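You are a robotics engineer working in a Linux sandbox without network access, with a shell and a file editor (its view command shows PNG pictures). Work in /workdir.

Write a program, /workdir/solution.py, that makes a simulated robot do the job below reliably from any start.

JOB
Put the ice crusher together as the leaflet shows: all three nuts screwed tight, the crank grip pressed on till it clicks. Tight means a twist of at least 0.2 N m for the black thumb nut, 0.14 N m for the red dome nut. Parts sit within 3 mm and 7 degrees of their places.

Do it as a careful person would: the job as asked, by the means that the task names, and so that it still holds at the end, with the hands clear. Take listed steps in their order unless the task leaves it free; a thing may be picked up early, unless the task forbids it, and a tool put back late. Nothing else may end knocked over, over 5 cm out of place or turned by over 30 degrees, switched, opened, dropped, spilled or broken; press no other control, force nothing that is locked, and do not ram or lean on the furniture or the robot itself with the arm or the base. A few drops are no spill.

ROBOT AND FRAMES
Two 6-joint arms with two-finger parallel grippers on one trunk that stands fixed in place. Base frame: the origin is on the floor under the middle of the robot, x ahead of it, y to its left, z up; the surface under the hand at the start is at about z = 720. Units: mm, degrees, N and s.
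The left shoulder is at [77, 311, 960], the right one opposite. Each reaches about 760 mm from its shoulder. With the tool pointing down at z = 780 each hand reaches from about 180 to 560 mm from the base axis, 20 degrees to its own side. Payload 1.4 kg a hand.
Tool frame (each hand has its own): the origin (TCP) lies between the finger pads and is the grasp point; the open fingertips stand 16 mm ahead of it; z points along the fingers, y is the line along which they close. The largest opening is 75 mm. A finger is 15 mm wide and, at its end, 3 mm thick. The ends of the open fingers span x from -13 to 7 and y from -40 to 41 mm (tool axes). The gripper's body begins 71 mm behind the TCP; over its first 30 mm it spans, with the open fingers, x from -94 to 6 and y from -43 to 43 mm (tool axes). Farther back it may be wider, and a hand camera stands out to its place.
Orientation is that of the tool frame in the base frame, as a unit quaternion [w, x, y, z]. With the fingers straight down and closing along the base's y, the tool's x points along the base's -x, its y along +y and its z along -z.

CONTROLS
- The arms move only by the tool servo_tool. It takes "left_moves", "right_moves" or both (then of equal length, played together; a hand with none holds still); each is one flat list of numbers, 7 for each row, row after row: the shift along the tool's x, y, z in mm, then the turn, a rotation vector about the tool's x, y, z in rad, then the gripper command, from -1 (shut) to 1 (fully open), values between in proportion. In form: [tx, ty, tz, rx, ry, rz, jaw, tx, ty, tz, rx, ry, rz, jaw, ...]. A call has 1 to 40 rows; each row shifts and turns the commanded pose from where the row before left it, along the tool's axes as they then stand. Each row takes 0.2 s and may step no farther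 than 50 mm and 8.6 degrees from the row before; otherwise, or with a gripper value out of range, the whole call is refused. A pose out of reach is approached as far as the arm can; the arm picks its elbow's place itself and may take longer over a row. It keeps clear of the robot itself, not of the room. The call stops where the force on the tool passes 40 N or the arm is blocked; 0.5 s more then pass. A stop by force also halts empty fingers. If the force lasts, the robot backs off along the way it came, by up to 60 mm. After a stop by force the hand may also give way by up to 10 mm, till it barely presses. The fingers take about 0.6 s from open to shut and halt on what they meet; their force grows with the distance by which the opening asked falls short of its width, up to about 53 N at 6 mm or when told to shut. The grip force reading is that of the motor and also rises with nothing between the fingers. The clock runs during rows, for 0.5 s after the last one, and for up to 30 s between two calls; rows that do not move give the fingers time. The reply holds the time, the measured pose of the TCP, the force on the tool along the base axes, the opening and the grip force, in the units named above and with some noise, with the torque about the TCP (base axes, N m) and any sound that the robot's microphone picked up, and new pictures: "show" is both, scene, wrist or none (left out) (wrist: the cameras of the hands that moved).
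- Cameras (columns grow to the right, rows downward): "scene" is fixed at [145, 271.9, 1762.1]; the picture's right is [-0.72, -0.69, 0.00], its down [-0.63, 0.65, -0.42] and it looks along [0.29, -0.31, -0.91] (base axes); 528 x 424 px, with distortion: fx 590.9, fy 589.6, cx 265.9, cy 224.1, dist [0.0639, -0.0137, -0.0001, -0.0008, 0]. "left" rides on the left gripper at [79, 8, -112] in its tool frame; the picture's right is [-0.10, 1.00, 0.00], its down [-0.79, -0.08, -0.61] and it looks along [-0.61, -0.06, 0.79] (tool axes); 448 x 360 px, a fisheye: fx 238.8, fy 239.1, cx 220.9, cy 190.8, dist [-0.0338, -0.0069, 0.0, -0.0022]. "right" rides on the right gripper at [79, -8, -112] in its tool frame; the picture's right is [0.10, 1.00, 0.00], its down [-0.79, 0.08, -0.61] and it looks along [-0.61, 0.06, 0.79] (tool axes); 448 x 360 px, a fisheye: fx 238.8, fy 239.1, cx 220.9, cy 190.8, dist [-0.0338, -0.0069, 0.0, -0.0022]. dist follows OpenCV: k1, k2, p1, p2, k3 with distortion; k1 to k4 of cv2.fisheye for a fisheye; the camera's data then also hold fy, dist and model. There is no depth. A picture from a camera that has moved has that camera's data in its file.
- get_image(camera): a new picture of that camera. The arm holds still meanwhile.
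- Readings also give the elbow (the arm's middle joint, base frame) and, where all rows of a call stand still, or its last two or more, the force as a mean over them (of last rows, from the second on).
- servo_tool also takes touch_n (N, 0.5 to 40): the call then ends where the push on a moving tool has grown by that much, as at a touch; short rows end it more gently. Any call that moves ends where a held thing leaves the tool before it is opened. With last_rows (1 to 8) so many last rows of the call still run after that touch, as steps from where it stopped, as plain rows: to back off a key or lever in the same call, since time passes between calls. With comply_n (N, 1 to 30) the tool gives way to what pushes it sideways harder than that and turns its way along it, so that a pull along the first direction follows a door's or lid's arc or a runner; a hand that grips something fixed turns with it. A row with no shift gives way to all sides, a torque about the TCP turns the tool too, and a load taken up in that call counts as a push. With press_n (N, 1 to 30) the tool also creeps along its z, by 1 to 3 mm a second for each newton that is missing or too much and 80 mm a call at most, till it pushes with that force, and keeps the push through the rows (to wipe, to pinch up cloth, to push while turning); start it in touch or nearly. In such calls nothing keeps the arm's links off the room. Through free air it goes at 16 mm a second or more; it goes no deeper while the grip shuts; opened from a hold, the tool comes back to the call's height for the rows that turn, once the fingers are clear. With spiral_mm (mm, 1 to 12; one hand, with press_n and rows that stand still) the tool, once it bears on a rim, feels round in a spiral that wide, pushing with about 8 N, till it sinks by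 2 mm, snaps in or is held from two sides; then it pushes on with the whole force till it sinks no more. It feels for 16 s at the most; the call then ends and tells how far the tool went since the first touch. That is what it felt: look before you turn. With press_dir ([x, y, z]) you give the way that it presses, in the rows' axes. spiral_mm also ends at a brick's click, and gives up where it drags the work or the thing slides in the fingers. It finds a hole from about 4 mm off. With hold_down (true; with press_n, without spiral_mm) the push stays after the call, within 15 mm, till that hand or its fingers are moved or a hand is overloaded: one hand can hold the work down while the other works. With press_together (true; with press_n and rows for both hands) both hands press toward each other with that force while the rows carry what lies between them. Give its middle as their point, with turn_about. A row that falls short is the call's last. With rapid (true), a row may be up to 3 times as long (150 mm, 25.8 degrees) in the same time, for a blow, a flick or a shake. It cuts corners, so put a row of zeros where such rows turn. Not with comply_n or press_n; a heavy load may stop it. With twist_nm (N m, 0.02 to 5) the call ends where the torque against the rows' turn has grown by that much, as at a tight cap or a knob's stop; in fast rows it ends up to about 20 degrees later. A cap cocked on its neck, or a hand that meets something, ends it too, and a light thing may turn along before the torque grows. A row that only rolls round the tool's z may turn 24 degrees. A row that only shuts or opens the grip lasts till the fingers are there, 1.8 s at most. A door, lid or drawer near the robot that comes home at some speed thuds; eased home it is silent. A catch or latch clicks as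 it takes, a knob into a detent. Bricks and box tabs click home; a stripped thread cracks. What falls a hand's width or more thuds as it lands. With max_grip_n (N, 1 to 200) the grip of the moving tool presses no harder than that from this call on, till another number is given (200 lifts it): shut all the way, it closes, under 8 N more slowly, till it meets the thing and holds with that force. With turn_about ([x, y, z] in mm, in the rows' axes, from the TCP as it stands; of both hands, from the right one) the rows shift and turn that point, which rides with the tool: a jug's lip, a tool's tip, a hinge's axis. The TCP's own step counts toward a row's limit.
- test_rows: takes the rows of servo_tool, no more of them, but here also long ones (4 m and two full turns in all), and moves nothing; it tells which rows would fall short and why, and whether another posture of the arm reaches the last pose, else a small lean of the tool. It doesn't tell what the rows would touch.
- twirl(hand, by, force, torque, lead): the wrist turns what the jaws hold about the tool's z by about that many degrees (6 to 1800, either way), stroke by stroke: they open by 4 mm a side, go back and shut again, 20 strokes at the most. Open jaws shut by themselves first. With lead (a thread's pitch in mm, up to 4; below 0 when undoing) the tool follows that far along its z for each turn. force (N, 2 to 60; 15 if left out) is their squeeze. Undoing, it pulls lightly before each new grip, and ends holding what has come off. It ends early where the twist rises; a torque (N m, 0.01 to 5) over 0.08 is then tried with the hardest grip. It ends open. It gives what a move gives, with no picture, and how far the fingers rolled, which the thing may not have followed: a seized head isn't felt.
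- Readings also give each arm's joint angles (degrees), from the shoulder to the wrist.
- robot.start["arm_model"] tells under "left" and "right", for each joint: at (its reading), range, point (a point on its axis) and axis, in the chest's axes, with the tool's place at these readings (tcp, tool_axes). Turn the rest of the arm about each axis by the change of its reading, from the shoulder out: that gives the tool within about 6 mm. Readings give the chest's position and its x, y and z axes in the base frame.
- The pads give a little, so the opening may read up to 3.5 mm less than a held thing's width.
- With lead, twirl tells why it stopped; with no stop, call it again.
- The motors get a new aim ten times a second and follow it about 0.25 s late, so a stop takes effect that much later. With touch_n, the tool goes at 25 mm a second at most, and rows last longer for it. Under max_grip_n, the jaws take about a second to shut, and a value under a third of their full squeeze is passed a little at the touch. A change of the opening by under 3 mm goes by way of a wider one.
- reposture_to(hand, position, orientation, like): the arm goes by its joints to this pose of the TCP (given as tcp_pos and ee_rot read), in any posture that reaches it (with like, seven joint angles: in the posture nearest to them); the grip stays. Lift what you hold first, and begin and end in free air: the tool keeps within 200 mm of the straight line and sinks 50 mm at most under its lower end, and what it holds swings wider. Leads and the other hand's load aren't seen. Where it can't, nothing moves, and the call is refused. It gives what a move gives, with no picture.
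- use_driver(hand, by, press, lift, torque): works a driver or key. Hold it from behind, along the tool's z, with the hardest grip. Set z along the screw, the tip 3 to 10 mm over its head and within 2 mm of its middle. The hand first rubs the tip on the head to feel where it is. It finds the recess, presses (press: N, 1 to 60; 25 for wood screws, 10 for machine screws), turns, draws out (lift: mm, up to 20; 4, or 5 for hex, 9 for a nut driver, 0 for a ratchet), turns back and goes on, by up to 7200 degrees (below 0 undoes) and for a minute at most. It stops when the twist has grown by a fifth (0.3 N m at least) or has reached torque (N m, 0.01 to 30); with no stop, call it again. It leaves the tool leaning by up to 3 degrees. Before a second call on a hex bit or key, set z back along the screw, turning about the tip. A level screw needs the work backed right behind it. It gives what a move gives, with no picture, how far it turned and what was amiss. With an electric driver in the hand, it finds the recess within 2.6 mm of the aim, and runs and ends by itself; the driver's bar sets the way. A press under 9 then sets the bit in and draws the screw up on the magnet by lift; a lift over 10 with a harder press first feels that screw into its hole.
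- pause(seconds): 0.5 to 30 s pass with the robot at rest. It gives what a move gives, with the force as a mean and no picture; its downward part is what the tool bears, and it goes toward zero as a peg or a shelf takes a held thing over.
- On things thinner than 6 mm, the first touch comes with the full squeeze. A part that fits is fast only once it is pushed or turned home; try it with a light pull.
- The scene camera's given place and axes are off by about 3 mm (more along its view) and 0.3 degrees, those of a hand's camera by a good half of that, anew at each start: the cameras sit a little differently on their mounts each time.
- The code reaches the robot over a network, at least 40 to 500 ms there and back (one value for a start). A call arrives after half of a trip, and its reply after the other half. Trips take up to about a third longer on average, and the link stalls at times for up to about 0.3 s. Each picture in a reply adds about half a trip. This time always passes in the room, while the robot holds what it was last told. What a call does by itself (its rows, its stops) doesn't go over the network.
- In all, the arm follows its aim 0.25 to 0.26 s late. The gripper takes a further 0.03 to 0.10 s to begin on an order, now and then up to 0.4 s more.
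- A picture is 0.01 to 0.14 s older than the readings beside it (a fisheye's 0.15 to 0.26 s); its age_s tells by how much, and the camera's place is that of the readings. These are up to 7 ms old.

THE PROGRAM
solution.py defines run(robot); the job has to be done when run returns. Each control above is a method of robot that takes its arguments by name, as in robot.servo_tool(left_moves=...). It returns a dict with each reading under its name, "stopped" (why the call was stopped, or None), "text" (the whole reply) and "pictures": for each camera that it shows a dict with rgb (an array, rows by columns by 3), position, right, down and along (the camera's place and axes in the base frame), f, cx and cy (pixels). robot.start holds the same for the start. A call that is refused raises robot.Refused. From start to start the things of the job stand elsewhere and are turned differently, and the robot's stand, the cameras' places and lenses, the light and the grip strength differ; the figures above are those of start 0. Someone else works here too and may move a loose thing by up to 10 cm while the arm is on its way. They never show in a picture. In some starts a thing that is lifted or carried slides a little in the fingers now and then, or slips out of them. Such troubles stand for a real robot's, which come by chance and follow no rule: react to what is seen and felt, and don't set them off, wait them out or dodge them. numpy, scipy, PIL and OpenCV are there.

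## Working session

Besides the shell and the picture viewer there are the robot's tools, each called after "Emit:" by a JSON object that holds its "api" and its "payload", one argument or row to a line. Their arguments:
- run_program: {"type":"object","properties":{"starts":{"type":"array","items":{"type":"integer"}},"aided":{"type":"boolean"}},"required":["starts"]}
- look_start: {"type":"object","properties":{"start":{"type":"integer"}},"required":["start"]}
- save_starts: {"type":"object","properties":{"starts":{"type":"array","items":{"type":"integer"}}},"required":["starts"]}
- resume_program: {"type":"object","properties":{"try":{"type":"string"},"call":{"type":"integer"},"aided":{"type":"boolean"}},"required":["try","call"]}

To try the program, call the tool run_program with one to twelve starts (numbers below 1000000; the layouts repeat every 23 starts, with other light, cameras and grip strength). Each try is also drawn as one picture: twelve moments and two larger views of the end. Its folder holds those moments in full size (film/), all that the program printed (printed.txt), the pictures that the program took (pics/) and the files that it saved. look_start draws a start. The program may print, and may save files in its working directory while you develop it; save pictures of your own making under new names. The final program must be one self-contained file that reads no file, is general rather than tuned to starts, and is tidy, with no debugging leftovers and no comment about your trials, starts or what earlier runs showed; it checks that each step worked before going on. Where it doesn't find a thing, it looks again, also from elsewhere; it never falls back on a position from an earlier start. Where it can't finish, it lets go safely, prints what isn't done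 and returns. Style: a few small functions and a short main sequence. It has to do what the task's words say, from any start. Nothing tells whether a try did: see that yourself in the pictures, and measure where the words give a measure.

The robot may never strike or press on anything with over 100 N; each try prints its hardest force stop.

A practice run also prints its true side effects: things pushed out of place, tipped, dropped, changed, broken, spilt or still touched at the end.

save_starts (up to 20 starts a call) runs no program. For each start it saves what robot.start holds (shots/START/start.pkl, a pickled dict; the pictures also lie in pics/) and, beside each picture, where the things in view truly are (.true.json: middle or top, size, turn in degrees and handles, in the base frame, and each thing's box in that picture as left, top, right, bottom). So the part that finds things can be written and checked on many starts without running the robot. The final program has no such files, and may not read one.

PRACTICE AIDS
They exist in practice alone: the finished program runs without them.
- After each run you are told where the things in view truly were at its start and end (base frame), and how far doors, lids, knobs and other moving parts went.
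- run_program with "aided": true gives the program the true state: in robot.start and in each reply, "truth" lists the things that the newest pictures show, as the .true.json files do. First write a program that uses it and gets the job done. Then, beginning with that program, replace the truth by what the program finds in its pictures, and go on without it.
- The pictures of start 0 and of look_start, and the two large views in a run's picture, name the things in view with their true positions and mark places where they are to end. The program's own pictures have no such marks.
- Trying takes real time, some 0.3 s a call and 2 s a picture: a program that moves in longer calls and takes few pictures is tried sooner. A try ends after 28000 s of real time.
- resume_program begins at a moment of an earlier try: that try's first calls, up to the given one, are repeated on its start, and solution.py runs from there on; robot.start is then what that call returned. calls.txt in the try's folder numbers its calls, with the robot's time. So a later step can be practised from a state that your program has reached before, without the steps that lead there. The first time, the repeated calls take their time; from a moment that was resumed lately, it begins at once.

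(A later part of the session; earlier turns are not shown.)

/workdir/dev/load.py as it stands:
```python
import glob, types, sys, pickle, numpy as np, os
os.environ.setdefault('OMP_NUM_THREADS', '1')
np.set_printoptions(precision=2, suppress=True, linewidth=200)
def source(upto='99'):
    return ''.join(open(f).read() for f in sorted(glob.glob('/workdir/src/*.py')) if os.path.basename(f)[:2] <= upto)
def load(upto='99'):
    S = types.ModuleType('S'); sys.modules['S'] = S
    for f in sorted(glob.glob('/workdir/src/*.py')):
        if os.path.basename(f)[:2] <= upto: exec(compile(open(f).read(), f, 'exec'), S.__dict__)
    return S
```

```bash
cd /workdir; cat src/00_head* src/30_vision*
```

```text
"""Puts the ice crusher together in the leaflet's order.

The motors' readings are some degrees off, so every pose that matters is measured: models of the parts are
fitted to the edges in the pictures, together with the cameras' own poses.  Units: mm, degrees, N.
"""
import collections
import contextlib
import copy
import itertools

import cv2
import numpy as np
from scipy import ndimage
from scipy.spatial import ConvexHull, cKDTree
from scipy.spatial.transform import Rotation

DEG = np.pi / 180
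UP = np.array([0., 0., 1.])


class Setback(Exception):
    """A step did not work out."""


# ---------------------------------------------------------------- poses (4 x 4 matrices)

def pose(position=(0, 0, 0), turn=np.eye(3)):
    T = np.eye(4)
    T[:3, :3], T[:3, 3] = turn, position
    return T


def shift(x=0., y=0., z=0.):
    return pose((x, y, z))


def spin(axis, degrees):
    """A turn about axis 0, 1 or 2."""
    T, (i, j) = np.eye(4), ((1, 2), (2, 0), (0, 1))[axis]
    T[i, i] = T[j, j] = np.cos(degrees * DEG)
    T[j, i] = np.sin(degrees * DEG)
    T[i, j] = -T[j, i]
    return T


def inv(T):
    return pose(-T[:3, :3].T @ T[:3, 3], T[:3, :3].T)


def moved(T, points):
    return points @ T[:3, :3].T + T[:3, 3]


def from_twist(v):
    """The pose of a shift (mm) and a rotation vector (degrees)."""
    return pose(v[:3], cv2.Rodrigues(np.asarray(v[3:], float) * DEG)[0])


def to_twist(T):
    return np.r_[T[:3, 3], Rotation.from_matrix(T[:3, :3]).as_rotvec() / DEG]


def adjoint(T):
    """Takes a small twist from the frame T to the frame in which T is given."""
    return np.block([[T[:3, :3], np.cross(T[:3, 3], T[:3, :3].T).T * DEG], [np.zeros((3, 3)), T[:3, :3]]])


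def unit(v):
    return v / (np.linalg.norm(v, axis=-1, keepdims=True) + 1e-12)


def tilt_of(T):
    return np.arccos(np.clip(T[2, 2], -1, 1)) / DEG


def heading(v):
    return np.arctan2(v[1], v[0]) / DEG


def wrap(degrees, period=360):
    return (degrees + period / 2) % period - period / 2


def firmness(*sigmas):
    """The information matrix of six standard deviations."""
    return np.diag(1 / np.array(sigmas, float) ** 2)


# ---------------------------------------------------------------- fitting models to pictures

# Each material's log of red over green, of blue over green and of brightness; and their spreads.
TINTS = {'mat': (-.11, .05, 4.5, .035, .035, .25), 'wood': (.17, -.27, 4.9, .045, .05, .35),
         'red': (.9, -.03, 4.1, .25, .1, .5), 'blue': (-.5, .85, 4.2, .3, .25, .5),
         'brass': (.2, -.75, 4.2, .12, .22, .4), 'white': (0, -.02, 5.2, .04, .04, .2),
         'black': (0, 0, 3.7, .09, .11, .28), 'steel': (.04, -.02, 4.6, .11, .1, .35)}
TINTS['dull'] = TINTS['steel']


def materials(rgb):
    """For each material a map of the log of its likelihood."""
    r, g, b = np.log(rgb + 10).transpose(2, 0, 1)
    tint = np.dstack([r - g, b - g, (r + g + b) / 3])
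    like = {look: np.exp(-.5 * (((tint - t[:3]) / t[3:]) ** 2).sum(2)) for look, t in TINTS.items()}
    rival = {look: .1 + 2 * (like['mat'] + like['wood']) * (look not in ('mat', 'wood')) for look in TINTS}
    return {look: np.float32(np.log(like[look] / (like[look] + rival[look]) + .05)) for look in TINTS}


def camera_pose(picture):
    u, _, v = np.linalg.svd(np.c_[picture['right'], picture['down'], picture['along']])
    return pose(picture['position'], u @ v)


class View:
    """A hand camera's picture, the Body that took it and the bodies that may be seen in it."""

    def __init__(self, picture, camera, bodies=()):
        self.camera, self.bodies = camera, list(bodies)
        self.focal, self.centre = np.array([picture['f'], picture['fy']]), np.array([picture['cx'], picture['cy']])
        self.dist, rgb = np.array(picture['dist'][:4]), np.asarray(picture['rgb'], np.float32)
        lit = ndimage.binary_fill_holes(cv2.blur(rgb.max(2), (3, 3)) > 9)
        self.usable = cv2.erode(np.uint8(lit), np.ones((7, 7)), borderValue=0) > 0
        self.rgb = rgb * np.float32(90 / np.median(rgb.mean(2)[self.usable]))
        self.soft = cv2.GaussianBlur(self.rgb, (0, 0), 1.2)

    def bend(self, a):
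        """The fisheye lens: from the angle off its axis to the picture's radius."""
        return a * np.polyval([*self.dist[::-1], 1], np.minimum(a, 1.3) ** 2)

    def project(self, points):
        X = moved(inv(self.camera.T), points)
        r = np.hypot(X[..., 0], X[..., 1]) + 1e-9
        return X[..., :2] * (self.bend(np.arctan2(r, X[..., 2])) / r)[..., None] * self.focal + self.centre

    def rays(self, pixels):
        xy = (pixels - self.centre) / self.focal
        a = r = np.linalg.norm(xy, axis=-1, keepdims=True) + 1e-9
        for _ in range(6):
            a = a * r / self.bend(a)
        return np.concatenate([xy / r * np.sin(a), np.cos(a)], -1) @ self.camera.T[:3, :3].T

    def holds(self, pixels):
        return lookup(np.float32(self.usable), pixels) > .5

    def covered(self, bodies, margin):
        """The pixels that these bodies cover, or come so near to."""
        pixels = np.indices(self.usable.shape)[::-1, 1::3, 1::3].transpose(1, 2, 0)
        hit = cast(bodies, self.camera.T[:3, 3], self.rays(pixels.reshape(-1, 2)))[1] >= 0
        hit = cv2.resize(np.uint8(hit).reshape(pixels.shape[:2]), self.usable.shape[::-1])
        return ndimage.maximum_filter(hit, 2 * margin + 1) > 0

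    def freeze(self, arm, chest):
        """Makes the view independent of the hand's later moves, and blanks out the robot; its fingers tell what grey is."""
        grey = np.median(self.rgb[self.usable & self.covered(arm.fingers, 0)], axis=0)
        self.materials = materials(cv2.GaussianBlur(self.rgb, (0, 0), .7) * grey.mean() / grey)
        self.usable &= ~self.covered([*arm.fingers, arm.palm, chest], 6)
        self.camera = Body('camera', local=arm.camera.local, parent=copy.copy(arm.hand))
        return self

    def slopes(self, points):
        """Pixels per mm of each point's shift along the base axes."""
        return (self.project(points[:, None] + .01 * np.eye(3)) - self.project(points)[:, None]).swapaxes(1, 2) / .01


def lookup(image, pixels):
    """The image's values at pixels of any shape."""
    flat = np.float32(pixels).reshape(-1, 2)
    if not len(flat):
        return np.zeros(pixels.shape[:-1] + image.shape[2:])
    padded = np.pad(flat, ((0, -len(flat) % 512), (0, 0))).reshape(-1, 512, 2)
    values = cv2.remap(image, padded, None, cv2.INTER_LINEAR).reshape(-1, *image.shape[2:])
    return values[:len(flat)].reshape(pixels.shape[:-1] + image.shape[2:])


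class Outline:
    """The points of some bodies at which a view should show a step in colour."""

    def __init__(self, view, bodies, gap=3.5):
        self.view, self.bodies = view, bodies
        eye, points, tangents, owner = view.camera.T[:3, 3], [], [], []
        for i, body in enumerate(bodies):
            T = body.T
            spacing = gap * max(np.linalg.norm(moved(T, body.middle) - eye), 110) / view.focal[0]
            for solid in body.solids:
                p, t = solid.edges(moved(inv(T), eye), spacing)
                points.append(moved(T, p))
                tangents.append(t @ T[:3, :3].T)
                owner.append(np.full(len(p), i))
        points, tangents, owner = np.vstack(points), np.vstack(tangents), np.concatenate(owner)
        pixels = view.project(points)
        inside = view.holds(pixels)
        points, tangents, owner, pixels = points[inside], tangents[inside], owner[inside], pixels[inside]
        normals = unit(view.project(points + .1 * tangents) - pixels)[:, ::-1] * [1, -1]
        scene = list(bodies) + [b for b in view.bodies if b not in bodies]
        depth, index, colour = cast(scene, eye, view.rays(np.vstack([pixels + .5 * normals, pixels - .5 * normals])))
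        n, reach = len(points), np.linalg.norm(points - eye, axis=1)
        gone = depth.reshape(2, n) - reach
        touches = (index.reshape(2, n) == owner) & (gone < 8)
        hidden = (gone < -np.where(index.reshape(2, n) == owner, 7, 1.5)).any(0)
        keep = touches.any(0) & ~hidden & (np.linalg.norm(colour[:n] - colour[n:], axis=1) > 18)
        self.points, self.pixels, self.normals, self.owner = points[keep], pixels[keep], normals[keep], owner[keep]
        self.colours = colour.reshape(2, n, 3)[:, keep]
        self.local = self.points.copy()
        for i, body in enumerate(bodies):
            self.local[self.owner == i] = moved(inv(body.T), self.points[self.owner == i])

    def search(self, reach):
        """Finds the steps in colour of the expected kind within reach pixels across each point."""
        s = np.arange(-reach - 1.5, reach + 1.6, .5)
        line = self.pixels[:, None] + s[:, None] * self.normals[:, None]
        aside = self.normals[:, None, ::-1] * [1, -1]
        rgb = sum(lookup(self.view.rgb, line + k * aside) for k in (-1, 0, 1)) / 3
        rise, step = (rgb[:, 4:] - rgb[:, :-4]), (self.colours[0] - self.colours[1])[:, None]
        along = (rise * unit(step)).sum(2)
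        astray = np.sqrt(np.maximum((rise ** 2).sum(2) - along ** 2, 0))
        before, peak, after = along[:, :-2], along[:, 1:-1], along[:, 2:]
        worth = np.clip((peak - .6 * astray[:, 1:-1] - 3) / (.3 * np.linalg.norm(step, axis=2) + 8), 0, 1)
        worth *= (peak > before) & (peak >= after) & self.view.holds(line[:, 3:-3])
        offset = s[3:-3] + .25 * (before - after) / np.minimum(before - 2 * peak + after, -1e-6) * (worth > 0)
        best = np.argsort(-worth * np.exp(-.5 * (offset / reach) ** 2), axis=1)[:, :4]
        self.worth, self.offset = np.take_along_axis(worth, best, 1), np.take_along_axis(offset, best, 1)
        return self

    def misfit(self, sigma):
        """For each point: how far the edge lies across it (pixels), and how sure that is."""
        for i, body in enumerate(self.bodies):
            self.points[self.owner == i] = moved(body.T, self.local[self.owner == i])
        gap = self.offset - ((self.view.project(self.points) - self.pixels) * self.normals).sum(1, keepdims=True)
        weight = self.worth * np.exp(-.5 * (gap / sigma) ** 2)
        total = weight.sum(1)
        return (weight * gap).sum(1) / (total + 1e-9), total / (total + .25) * self.worth.max(1, initial=0)

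    def flow(self, free):
        """Pixels that each point moves for each mm and degree of each free body's pose."""
        slope = self.view.slopes(self.points)
        J, seer = np.zeros((len(slope), 2, 6 * len(free))), self.view.camera.chain()
        for k, body in enumerate(free):
            sign = np.array([body in b.chain() for b in self.bodies])[self.owner] - 1. * (body in seer)
            if sign.any():
                T = body.T
                lever = np.cross(self.points[:, None] - T[:3, 3], slope) * DEG
                J[..., 6 * k:6 * k + 6] = sign[:, None, None] * np.dstack([slope @ T[:3, :3], lever @ T[:3, :3]])
        return J

    def likeness(self, pixels, pick=slice(None)):
        """How well the picture shows the picked points' steps in colour at other pixels (0 to 1), coarsely."""
        rise = lookup(self.view.soft, pixels + 2 * self.normals[pick]) - lookup(self.view.soft, pixels - 2 * self.normals[pick])
        step = np.float32(self.colours[0, pick] - self.colours[1, pick])
        along = np.einsum('...ij,ij->...i', rise, unit(step))
        astray = np.sqrt(np.maximum(np.einsum('...j,...j->...', rise, rise) - along ** 2, 0))
        return np.clip((along - .6 * astray) / (.5 * np.linalg.norm(step, axis=1) + 10), 0, 1)


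def sweep(views, body, targets=None):
    """Tries poses all over a body's prior and leaves it at the best: the start for a fit from far off."""
    outlines = [Outline(v, [b for b in v.bodies if b.solids and (targets is None or b in targets)], 5) for v in views]
    spread = np.linalg.cholesky(np.linalg.inv(body.info))
    picks = [slice(0, None, len(o.points) // 300 + 1) for o in outlines]
    flows = [o.flow([body])[pick] @ spread for o, pick in zip(outlines, picks)]
    stack = np.vstack(flows).reshape(-1, 6)
    if len(stack) < 20:
        return
    _, sizes, ways = np.linalg.svd(stack / np.sqrt(len(stack) / 2), full_matrices=False)
    steps = [np.linspace(-2.7, 2.7, 2 * int(min(size * 1.1, 10)) + 1) * (size * 1.1 >= 1) for size in sizes[:4]]
    tries = np.array(list(itertools.product(*steps)))
    tries = tries[np.linalg.norm(tries, axis=1) < 3.2] @ ways[:4]
    score = sum(o.likeness(o.pixels[pick] + np.einsum('nij,kj->kni', flow, tries), pick).sum(1)
                for o, pick, flow in zip(outlines, picks, flows))
    body.local = body.local @ from_twist(spread @ tries[np.argmax(score * (1 - .015 * (tries ** 2).sum(1)))])


def fit(views, free, targets=None, reaches=(6, 3)):
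    """Moves the free bodies till the targets' outlines lie on the pictures' edges; gives the information gained."""
    for reach in reaches:
        seen = [(v, [b for b in v.bodies if b.solids and (targets is None or b in targets)]) for v in views]
        outlines = [Outline(view, bodies).search(reach) for view, bodies in seen if bodies]
        slopes = [np.einsum('ni,nij->nj', o.normals, o.flow(free)) for o in outlines]
        for sigma in np.geomspace(reach / 2, max(reach / 5, .7), 6):
            H, g = np.zeros((6 * len(free),) * 2), np.zeros(6 * len(free))
            for outline, J in zip(outlines, slopes):
                gap, weight = outline.misfit(sigma)
                weight = weight / (1 + .3 * sigma ** 2)
                H, g = H + J.T * weight @ J, g + J.T @ (weight * gap)
            gained = H.copy()
            for k, body in enumerate(free):
                own = slice(6 * k, 6 * k + 6)
                H[own, own] += body.info
                g[own] -= body.info @ to_twist(inv(body.belief) @ body.local)
            for body, step in zip(free, np.linalg.solve(H, g).reshape(-1, 6)):
                body.local = body.local @ from_twist(step)
    return gained


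def evidence(views, *bodies):
    """For each point of the bodies' expected edges: how surely a view shows it."""
    return np.concatenate([Outline(view, bodies).search(2).misfit(.8)[1] for view in views] + [[]])


def support(views, *bodies):
    """The share of the bodies' expected edges that the views show; a few points count for little."""
    sure = evidence(views, *bodies)
    return sure.sum() / (.8 * len(sure) + 5)
```

```bash
cd /workdir; cat src/50_bench*; cat dev/harness.py; cat dev/tr.py
```

```text
# ---------------------------------------------------------------- what stands on the table

FLAT, LEANING = firmness(2, 2, .05, .05, .05, 2), firmness(2, 2, 2, 4, 4, 3)
SEATED, SWIVELS = firmness(.6, .6, .3, .3, .3, 2), firmness(.3, .3, .3, .3, .3, 6)


def hand_hulls(arm, width):
    """The hand's convex pieces, each with its offset."""
    hulls = [(hull, np.zeros(3)) for hull in arm.hulls]
    return hulls + [(hull, np.array([0, s * width / 2, 0])) for s, f in zip(SIDES, arm.fingers) for hull in f.solids]


def along(stops, pace):
    """Joint angles along a broken line, at most so many degrees apart."""
    return np.vstack([np.linspace(a, b, int(abs((b - a) * [1.2, 1.2, 1.2, 1, 1, .8]).max() / pace) + 2)[1:]
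                      for a, b in zip(stops, stops[1:])])


def track(view, part):
    """Measures a held part. Little of it shows, so the grip counts for much, unless the part has slid between the pads."""
    belief, firm, finds = part.belief, part.info, []
    slides = shift(*-4 * part.parent.T[2, :3]) @ belief, adjoint(belief).T @ firmness(4, .6, 4, .7, 7, 1) @ adjoint(belief)
    for start, info in ((belief, firm), slides):
        part.put(start, part.parent, info)
        sweep([view], part, [part])
        gained = fit([view], [part], [part], (4, 2) if info is firm else (6, 4, 2))
        step = np.linalg.solve(gained + 10 * info, (gained + info) @ to_twist(inv(start) @ part.local))
        finds.append((support([view], part), start @ from_twist(step)))
    (stayed, near), (slid, far) = finds
    has_slid = slid > 1.6 * stayed + .03
    turn = to_twist(inv(belief) @ near)[5] * (stayed > .5 and part.name in WINGED)
    part.put(far if has_slid else belief @ spin(2, turn), part.parent, firm)
    part.local = far if has_slid else near


class Room:
    """The obstacles, as points, and how far a hand stays from them."""

    def __init__(self, bench, without=None):
        bodies = [b for b in bench.known + bench.furniture if without not in b.chain() and not bench.holder(b)]
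        self.ground, self.points = bench.ground, np.vstack([moved(b.T, b.skin) for b in bodies])
        self.few = thinned(self.points, 9)
        self.tree = cKDTree(self.few)

    def limb_gap(self, T, q):
        """The least distance between anything and the wrist or forearm behind a hand at T."""
        wrist = T @ shift(-44, 0, -166.35) @ spin(2, -q[5])
        bent = wrist @ spin(0, q[4])
        forearm = bent @ shift(z=-74) @ spin(1, -q[3])
        steps = np.arange(0, -220, -30)[:, None]
        cores = np.vstack([moved(wrist, steps[:3] * [1, 0, 0]), moved(bent, steps[1:3] * UP), moved(forearm, steps * UP)])
        return self.tree.query(cores)[0].min() - 42

    def gap(self, hulls, T, limit, rough=False):
        """The least distance, up to a limit, between anything and these pieces of a hand at T."""
        corners = moved(T, np.vstack([hull.corners + offset for hull, offset in hulls]))
        points = self.few if rough else self.points
        points = points[points[:, 2] > corners[:, 2].min() - limit]
        points = moved(inv(T), points[((points > corners.min(0) - limit) & (points < corners.max(0) + limit)).all(1)])
        return min(limit, (corners[:, 2] - self.ground(corners, 4)).min() + 3,
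                   *(hull.distance(points - offset).min(initial=limit) for hull, offset in hulls))


class Bench:
    """The robot and all that it knows of the table."""

    def __init__(self, robot):
        self.robot, self.arms = robot, [Arm(robot, side) for side in ('left', 'right')]
        self.board, self.random = Body('board', SHAPES['board'], gap=50), np.random.default_rng(0)
        self.parts = [Body(name, SHAPES[name]) for name in ['stand'] + [name for name, _ in STEPS]]
        leaflet = Hull('paper', [(x, y, z) for x in (-215, 305) for y, z in ((235, 0), (370, 270), (420, 270), (420, 0))])
        self.kept_free, self.mishaps, self.handled = [], [], None
        self.chest = Body('chest', [box('hand', (0, 162), (-440, 440), (800, 856))], gap=12)
        self.furniture = [self.chest, Body('leaflet', [leaflet], parent=self.board, gap=12)]

    @property
    def known(self):
        """The parts whose whereabouts are known; a lost one has no prior."""
        return [part for part in self.parts if self.holder(part) or part.chain()[-1].info is not None]

    def part(self, name):
        return next(part for part in self.parts if part.name == name)

    def holder(self, body):
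        return next((arm for arm in self.arms if arm.hand in body.chain()), None)

    def ground(self, points, margin=0):
        x, y, _ = abs(moved(inv(self.board.T), points)).T
        return np.where((x < 299 + margin) & (y < 149 + margin), BOARD, TABLE)

    def lay(self, part, T, eye=None):
        """Notes that a part lies loose at about this pose; it is slid along the line of sight till it has support."""
        for _ in range(2):
            skin = moved(T, part.skin)
            ray = UP if eye is None else unit(eye - skin.mean(0))
            T = shift(*ray * (self.ground(skin) - skin[:, 2]).max() / ray[2]) @ T
        on_edge = np.ptp(self.ground(skin, 3) + self.ground(skin, -3)) > 0 and part.name != 'stand'
        if tilt_of(T) < 35 and not on_edge:
            part.put(shift(*T[:2, 3], self.ground(skin).max()) @ spin(2, heading(T[:2, 0])), None, FLAT)
        else:
            part.put(T, None, LEANING)

    def shoot(self, arm):
        picture = self.robot.get_image(camera=arm.side)['pictures'][arm.side]
        expected, firm = arm.model.expect(arm.q)
        arm.hand.put(expected, None, firm)
        return View(picture, arm.camera, [self.board, *self.known, *arm.fingers, arm.palm])

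    def look(self, arm, *subjects):
        """Takes a picture; measures the hand's pose from the things around it, and the subjects' poses too."""
        view, things = self.shoot(arm), [self.board] + [b for b in self.known if not self.holder(b)]
        subjects = [b for b in subjects if b in things]
        marks = [b for b in things if not set(b.chain()) & set(subjects)]
        sweep([view], arm.hand, marks)
        fit([view], [arm.hand], marks, (6, 3))
        for body in subjects:
            if body.info is not SEATED:
                sweep([view], body, [b for b in things if body in b.chain()])
        gained = fit([view], [arm.hand, *subjects], things, (4, 2))
        arm.model.learn(arm.q, arm.hand.local, gained[:6, :6] / 4)
        if arm.load:
            track(view, arm.load)
        return view

    def route(self, arm, goal, roundabout):
        """Joint angles along a way to the goal that keeps clear of everything."""
        room, hulls = Room(self), hand_hulls(arm, max(arm.width, 37.5 * (arm.jaw + 1)))
        if arm.load:
            hulls.append((Hull('hand', moved(arm.load.local, arm.load.skin[::5])), np.zeros(3)))

        def gap(q):
            T = arm.model.pose_at(q)
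            return min(room.gap(hulls, T, 25, True), room.limb_gap(T, q), 8 * fold_left(q))

        def free(q):
            return gap(q) >= min(margin, *(least - 2 + 1.5 * abs(q - end).max() for end, least in ends))

        ends = [(q, gap(q)) for q in (arm.q, goal)]
        for attempt in range(20 * roundabout, 900):
            size, margin = min(attempt / 40, 1) ** .5 + attempt / 900, np.interp(attempt, (100, 700), (25, 9))
            lift = self.random.uniform([-12, -40, -20, -25, -15, -30], [12, -5, 30, 25, 15, 30], (2, 6)) * size
            vias = np.array([arm.q, goal]) + lift * self.random.uniform(.3, 1.2, (2, 1))
            stops = [arm.q, *(vias.clip(LOWEST + 4, HIGHEST - 4) if attempt else []), goal]
            if all(map(free, self.random.permutation(along(stops, 2)))):
                return along(stops, 6)
        raise Setback(f'no free way for the {arm.side} hand')

    def travel(self, arm, T):
        """Takes a hand to a pose; by another way if the robot itself is in the first one."""
        goal = arm.model.joints_for(T)
        for attempt in range(3):
            done = arm.follow(self.route(arm, goal, attempt), rest=3)
            trouble = arm.reply['stopped']
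            arm.anchor()
            if trouble:
                raise Setback(trouble)
            if done or abs(arm.q - goal).max() < 3:
                return
        raise Setback(f'the {arm.side} arm fell short')

    def park(self, arm):
        T = shift(250, 470 * arm.sign, 1000) @ aimed(35 * arm.sign, 0)
        if np.linalg.norm(arm.hand.T[:3, 3] - T[:3, 3]) > 40:
            self.travel(arm, T)

    def visit(self, arm, T):
        """Takes a hand to a pose, with the other one out of its way."""
        self.park(self.arms[arm is self.arms[0]])
        self.travel(arm, T)


import sys, pickle, time, json, os
sys.path.insert(0,'/workdir/dev')
from load import *
S=load(); globals().update({k:v for k,v in S.__dict__.items() if not k.startswith('__')})
class Capped(BaseException): pass
class Logged:
    def __init__(s,robot): s.r=robot; s.log=[]; s.start=robot.start; s.Refused=robot.Refused; s.n=0; s.cap=1e9
    def __getattr__(s,name):
        f=getattr(s.r,name)
        def g(**kw):
            t=time.time(); rep=f(**kw); s.n+=1; lean=dict(rep)
            if name=='get_image': lean['pictures']={c:{k:v for k,v in p.items() if k!='rgb'} for c,p in rep['pictures'].items()}; lean['text']=''
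            s.log.append(dict(call=name,n=s.n,kw={k:v for k,v in kw.items() if 'moves' not in k},rep=lean,real=time.time()-t))
            if rep.get('time_s',0)>s.cap: raise Capped()
            return rep
        return g
    def save(s): pickle.dump(s.log,open('log.pkl','wb'))
def extra(rep):
    skip = ('tcp_pos', 'ee_rot', 'contact_force', 'moment', 'width', 'grip_force', 'joint angles', 'elbow', 'chest', 'joints allow', 'time_s', 'truth')
    return [l for l in rep['text'].split('\n') if not any(k in l.split(':')[0] for k in skip)]
import viz
NAMES={'crusher stand':'stand','steel catch cup':'cup','red mill housing':'housing','brass bush':'bush','toothed ring':'ring','toothed rotor':'rotor','white hopper':'hopper','blue hopper lid':'lid','crank arm':'crank','black thumb nut':'nut','red dome nut':'dome','black crank grip':'grip','crusher parts board':'board'}
MID=dict(stand=73.5,cup=34,housing=63,bush=6,ring=19.5,rotor=49,hopper=25,lid=12,crank=11,nut=7.5,dome=10,grip=17,board=4.5)
def truth_of(n):
    out=[]
    for k in range(n%23,40,23):
        for c in ('scene','left','right'):
            for t in json.load(open(f'/workdir/shots/{k}/pics/000_{c}.true.json'))['things']:
                if t['name'] in NAMES and not any(o['name']==t['name'] and np.allclose(o['centre'],t['centre'],atol=3) for o in out): out.append(t)
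    return out
def true_pose(t):
    g=NAMES[t['name']]; return shift(*t['centre'])@spin(2,t['yaw'])@shift(-29.5*(g=='crank'),0,-MID[g])
def from_truth(bench,n=0):
    for t in truth_of(n):
        g=NAMES[t['name']]; T=true_pose(t); T[2,3]=720 if abs(T[2,3]-720)<2 else 729 if abs(T[2,3]-729)<2 else T[2,3]
        if g=='crank' and n==0: T=pickle.load(open('/workdir/tmp/hands0.pkl','rb'))['crank']
        if g=='board': bench.board.put(T,None,FLAT)
        else: next(p for p in bench.parts if p.name==g and p.info is None).put(T,None,FLAT)
def part(bench,name,k=0): return [p for p in bench.parts if p.name==name][k]
def checkpoint(bench,name,**more):
    r=bench.robot
    for o in [bench]+bench.arms: o.robot=None
    pickle.dump((bench,more),open(f'ck_{name}.pkl','wb'))
    for o in [bench]+bench.arms: o.robot=r
def restore(robot,run,name):
    bench,more=pickle.load(open(f'/workdir/runs/{run}/ck_{name}.pkl','rb'))
    for p in bench.parts:
        for k in ('SEATED','FLAT','LEANING','SWIVELS'):
            if p.info is not None and np.array_equal(p.info,getattr(S,k)): p.info=getattr(S,k)
    for o in [bench]+bench.arms: o.robot=robot
    bench.more=more
    return bench
def snap(view,name,bodies=None):
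    os.makedirs('ov',exist_ok=True); cv2.imwrite(f'ov/{name}.png',viz.draw(S,view,bodies,2,text=name))
def begin(robot,n=0):
    import builtins; f=open('dev.txt','w',1); sys.stdout=f; r=Logged(robot); r.n=n; return r
def tell(a,tag):
    print('%-10s t %.1f'%(tag,a.reply['time_s']),'p',a.hand.T[:3,3].round(1),'lead',(a.command-a.q).round(1),'F',a.force,'w',a.width,a.reply[a.side+'_grip_force'],a.reply['stopped'] or '',*extra(a.reply))
def truth_rel(rep,*names):
    T=rep.get('truth') or []
    for t in T:
        if NAMES.get(t['name']) in names: print('   truth',NAMES[t['name']],t['centre'],'yaw',t['yaw'],'tilt',t['tilt'],t['foot_top_z'])
"""wraps the program's functions with terse logging"""
from harness import *
import functools
def truth_for(b,p):
    for e in b.robot.log[::-1]:
        if e['call']=='get_image':
            c=moved(p.T,np.array([29.5*(p.name=='crank'),0,MID[p.name]])); ts=[t for t in e['rep'].get('truth') or [] if NAMES.get(t['name'])==p.name]
            if not ts: return None,None
            t=min(ts,key=lambda t:np.linalg.norm(t['centre']-c)); return t,c-t['centre']
def f1(v): return '['+' '.join('%.1f'%x for x in np.ravel(v))+']'
def wrap_(owner,name,before=None,after=None):
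    f=getattr(owner,name)
    @functools.wraps(f)
    def g(*a,**k):
        if before: before(*a,**k)
        r=f(*a,**k)
        if after: after(r,*a,**k)
        return r
    setattr(owner,name,g)
def now(b): return 'c%d t%.0f'%(b.robot.n,max(a.reply['time_s'] for a in b.arms))
def after_look(v,b,arm,*subs):
    who=sys._getframe(2).f_code.co_name
    if who=='watch': who=sys._getframe(3).f_code.co_name+'<'+sys._getframe(4).f_code.co_name
    s='  look %s %s %s'%(now(b),who,arm.side[0])
    if subs:
        p=subs[-1]; t,e=truth_for(b,p); ray=unit(p.T[:3,3]-v.camera.T[:3,3])
        s+=' %s sup %.2f d%s'%(p.name,support([v],p),f1(to_twist(inv(p.belief)@p.local)))
        if t: s+=' err%s tilt %d/%.0f'%(f1(e),t['tilt'],tilt_of(p.T))+(' yaw %.0f'%wrap(heading(p.T[:2,0])-t['yaw'],180) if p.name in('housing','hopper','crank') else '')
        if len(subs)>1: st=b.part('stand'); s+=' st %.2f'%support([v],*[x for x in b.parts if st in x.chain()]); t,e=truth_for(b,st); s+=f1(e[:2]) if t else ''
    print(s)
    b.robot.log[-1]['state']=dict(n=b.robot.n,who=who,cam=v.camera.T,hand=arm.hand.T,width=arm.width,side=arm.side,board=b.board.T,parts=[(p.name,p.T,bool(b.holder(p))) for p in b.known],sub=b.known.index(subs[-1]) if subs and subs[-1] in b.known else None)
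wrap_(S.Bench,'look',None,after_look)
def after_send(r,arm,*a,**k):
    x=[l[:110] for l in extra(arm.reply) if 'mean force' not in l and 'stops so far' not in l and 'torque grew' not in l]
    if x: print('  !',sys._getframe(2).f_code.co_name,'c%d'%arm.robot.n,*x)
wrap_(S.Arm,'send',None,after_send)
wrap_(S,'take',lambda b,arm,p,G: print(' take',p.name,now(b),arm.side,'pitch %.0f'%(180-tilt_of(G)),'at',f1(p.T[:3,3]),'q',arm.model.joints_for(p.T@G).round()),lambda r,b,arm,p,G: print('  width',arm.width))
wrap_(S.Fitting,'approach',None,lambda r,f: print('  q',f.arm.q.round()))
def true_crank(arm,f):
    T={NAMES.get(t['name']):t for t in arm.reply.get('truth') or []}
    if f.part.name!='crank' or 'crank' not in T or 'rotor' not in T: return ''
    c,r=T['crank'],T['rotor']; return ' T z%d tilt %d ph %d rot %d'%(c['centre'][2],c['tilt'],wrap(c['yaw']-r['yaw'],60),r['yaw'])
def after_hex(r,b,seat):
    t,e=truth_for(b,seat.parent); print('  hexagon',now(b),t and 'err %.0f'%wrap(heading(seat.parent.T[:2,0])-t['yaw'],60))
wrap_(S,'read_hexagon',None,after_hex)
def after_lean(tag):
    def g(r,arm,*a):
        f=sys._getframe(2).f_locals.get('self')
        if isinstance(f,S.Fitting):
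            way=unit(unit((f.part.T-arm.camera.T)[:3,3]*[1,1,0])+spin(2,arm.q[0])[:3,0]); m=-f.misses()@np.array([way,np.cross(UP,way)]).T
            print('   %s c%d %s rise %.1f h %.1f'%(sys._getframe(2).f_code.co_name+tag,arm.robot.n,f1(m),f.rise()-f.entry,forward(arm.q)[2,3]-f.rim)+true_crank(arm,f))
    return g
wrap_(S.Arm,'lean',None,after_lean(''))
wrap_(S.Arm,'rub',None,after_lean(''))
wrap_(S.Fitting,'scan',None,lambda r,f,*a: print('   ->',r,a))
wrap_(S.Fitting,'swing',None,lambda r,f,L: print('   swing to %.0f'%heading(f.part.T[:2,0])+true_crank(f.arm,f)))
wrap_(S.Fitting,'lower',None,lambda r,f: print('   lowered %.1f'%f.rise()+true_crank(f.arm,f)))
def after_bear(r,arm,push):
    f=sys._getframe(2).f_locals.get('fitting')
    if f: print('   bear',push,f1(f.misses()),'F',arm.force if hasattr(arm,'force') else arm.reply[arm.side+'_contact_force'])
wrap_(S.Arm,'bear',None,after_bear)
wrap_(S.Screwing,'reach',lambda s: print('  screw',s.arm.side,'pitch %.0f'%(180-tilt_of(s.pinch)),s.first,s.last))
wrap_(S.Screwing,'stroke',None,lambda r,s: print('   stroke',r,'M %.2f w %.1f'%(s.arm.twist,s.arm.width)))
def after_wring(r,s): print('   wring',r,now(s.bench),[e['rep'][s.arm.side+'_moment'][2] for e in s.bench.robot.log[-14:] if e['call']=='servo_tool'])
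wrap_(S.Screwing,'wring',None,after_wring)
def before_install(b,name,x):
    k=list(STEPS).index((name,x)); print('==',k,name,now(b),'cpu %.0f'%time.process_time()); b.results=None; checkpoint(b,k); b.robot.save()
wrap_(S,'install',before_install)
def all_truth(b):
    out={}
    for e in b.robot.log:
        for t in e['rep'].get('truth') or []:
            if t['name'] in NAMES: out.setdefault(NAMES[t['name']],[]).append(t)
    return out
SC={}
def after_verify(r,b,*a): b.results.append(r)
wrap_(S,'verify',None,after_verify)
def after_detect(r,b,views,p):
    if sys._getframe(2).f_code.co_name=='survey' and r: SC[p.name]=min(SC.get(p.name,9),max([f.support for f in b.results]+[0])); return
    print(' detect',p.name,r,now(b),f1(p.T[:3,3]),'tilt %.0f'%tilt_of(p.T),'best %.2f'%max([f.support for f in b.results]+[0]))
wrap_(S,'detect',lambda b,*a: setattr(b,'results',[]),after_detect)
def after_survey(r,b):
    T=all_truth(b); s=' survey '+now(b)
    for p in b.parts:
        c=moved(p.T,np.array([29.5*(p.name=='crank'),0,MID[p.name]])); t=min(T.get(p.name,[])[::-1],key=lambda t:np.linalg.norm(t['centre']-c),default=None)
        s+=' %s %s'%(p.name,'LOST' if p not in b.known else '?' if not t else '%.0f'%np.linalg.norm(t['centre']-c)+(' (tilt %.0f/%.0f)'%(t['tilt'],tilt_of(p.T)))*bool(t['tilt']>3 or tilt_of(p.T)>3))
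    print(s); print('  scores',' '.join('%s %.2f'%x for x in SC.items()))
wrap_(S,'survey',None,after_survey)
wrap_(S,'set_down',lambda b,arm,T: print(' set_down',arm.load.name,now(b),f1(T[:3,3]),'pitch %.0f'%(180-tilt_of(T))))
wrap_(S,'drag',lambda b,st,berth: print(' drag',now(b),f1(st.T[:2,3]),'%.0f'%heading(st.T[:2,0]),'to',f1(berth[:2,3]),'%.0f'%heading(berth[:2,0])))
def after_haul(r,arm,P): print('  hauled c%d left'%arm.robot.n,f1((P[-1]-arm.hand.T)[:3,3]),'of %.0f'%np.linalg.norm((P[-1]-P[0])[:3,3]),[(round(np.linalg.norm(e['rep'][arm.side+'_contact_force'])),*[t['tilt'] for t in e['rep'].get('truth') or [] if t['name']=='crusher stand']) for e in arm.robot.log[-9:] if e['call']=='servo_tool'])
wrap_(S.Arm,'haul',None,after_haul)
wrap_(S,'rake',lambda b,p: print(' rake',p.name,now(b),f1(p.T[:3,3])))
wrap_(S,'search',lambda b,p: print(' search',p.name,now(b)))
def whole(robot,cap=4500,screw=True):
    robot=begin(robot); robot.cap=cap
    if not screw: noscrew()
    try: S.run(robot)
    except Capped: print('Stopped: CAP')
    except Exception:
        import traceback; traceback.print_exc(file=sys.stdout); raise
    finally: robot.save()
def noscrew():
    real=S.Screwing.run
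    S.Screwing.run=lambda s: real(s) if s.nut.name=='dome' else print('  (no screwing)',s.arm.side,'pitch %.0f'%(180-tilt_of(s.pinch)),s.first,s.last)
def onward(robot,run,k,call,upto=12,cap=4500,screw=True):
    robot=begin(robot,call); b=restore(robot,run,k); robot.cap=cap
    if not screw: noscrew()
    try:
        for step in STEPS[k:upto]: S.install(b,*step)
        print('done')
    except Setback as e: print('Stopped',e)
    except Capped: print('Stopped: CAP'); return
    except Exception:
        import traceback; traceback.print_exc(file=sys.stdout); raise
    finally: robot.save()
    S.stand_clear(b); robot.save()
def after_shoot(v,b,arm): b.robot.log[-1]['shot']=dict(q=arm.q,hand=arm.hand.T,info=arm.hand.info,mount=arm.camera.local,width=arm.width,side=arm.side)
wrap_(S.Bench,'shoot',None,after_shoot)
def port(old,robot):
    """a new Bench from an old checkpoint"""
    st=robot.start; robot.start=pickle.load(open('/workdir/shots/23/start.pkl','rb')); b=S.Bench(robot); robot.start=st; b.board.put(old.board.T,None,S.FLAT); m={}
    for a,o in zip(b.arms,old.arms): a.model=o.model; a.camera.local=o.camera.local; a.friction=o.friction; a.command=o.command; a.jaw=o.jaw; a.read(robot.start); m[o.hand]=a.hand
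    for p in old.parts: m[p]=Body(p.name,SHAPES[p.name]); b.parts.append(m[p])
    for p in old.parts:
        if p.parent is None: m[p].put(p.T,None,S.FLAT)
        elif p.parent.name=='hand': m[p].put(p.local,m[p.parent],S.IN_HAND); b.holder(m[p]).load=m[p]
    for p in old.parts:
        if p.parent is not None and p.parent.name=='stand':
            k=S.KINDS[p.name]; base=b.part(k.base); L=inv(base.T)@b.part('stand').T@p.belief; m[p].put(shift(L[0,3]*(p.name=='nut'),0,k.seat)@spin(2,heading(L[:2,0])),base,S.SEATED)
    return b
```

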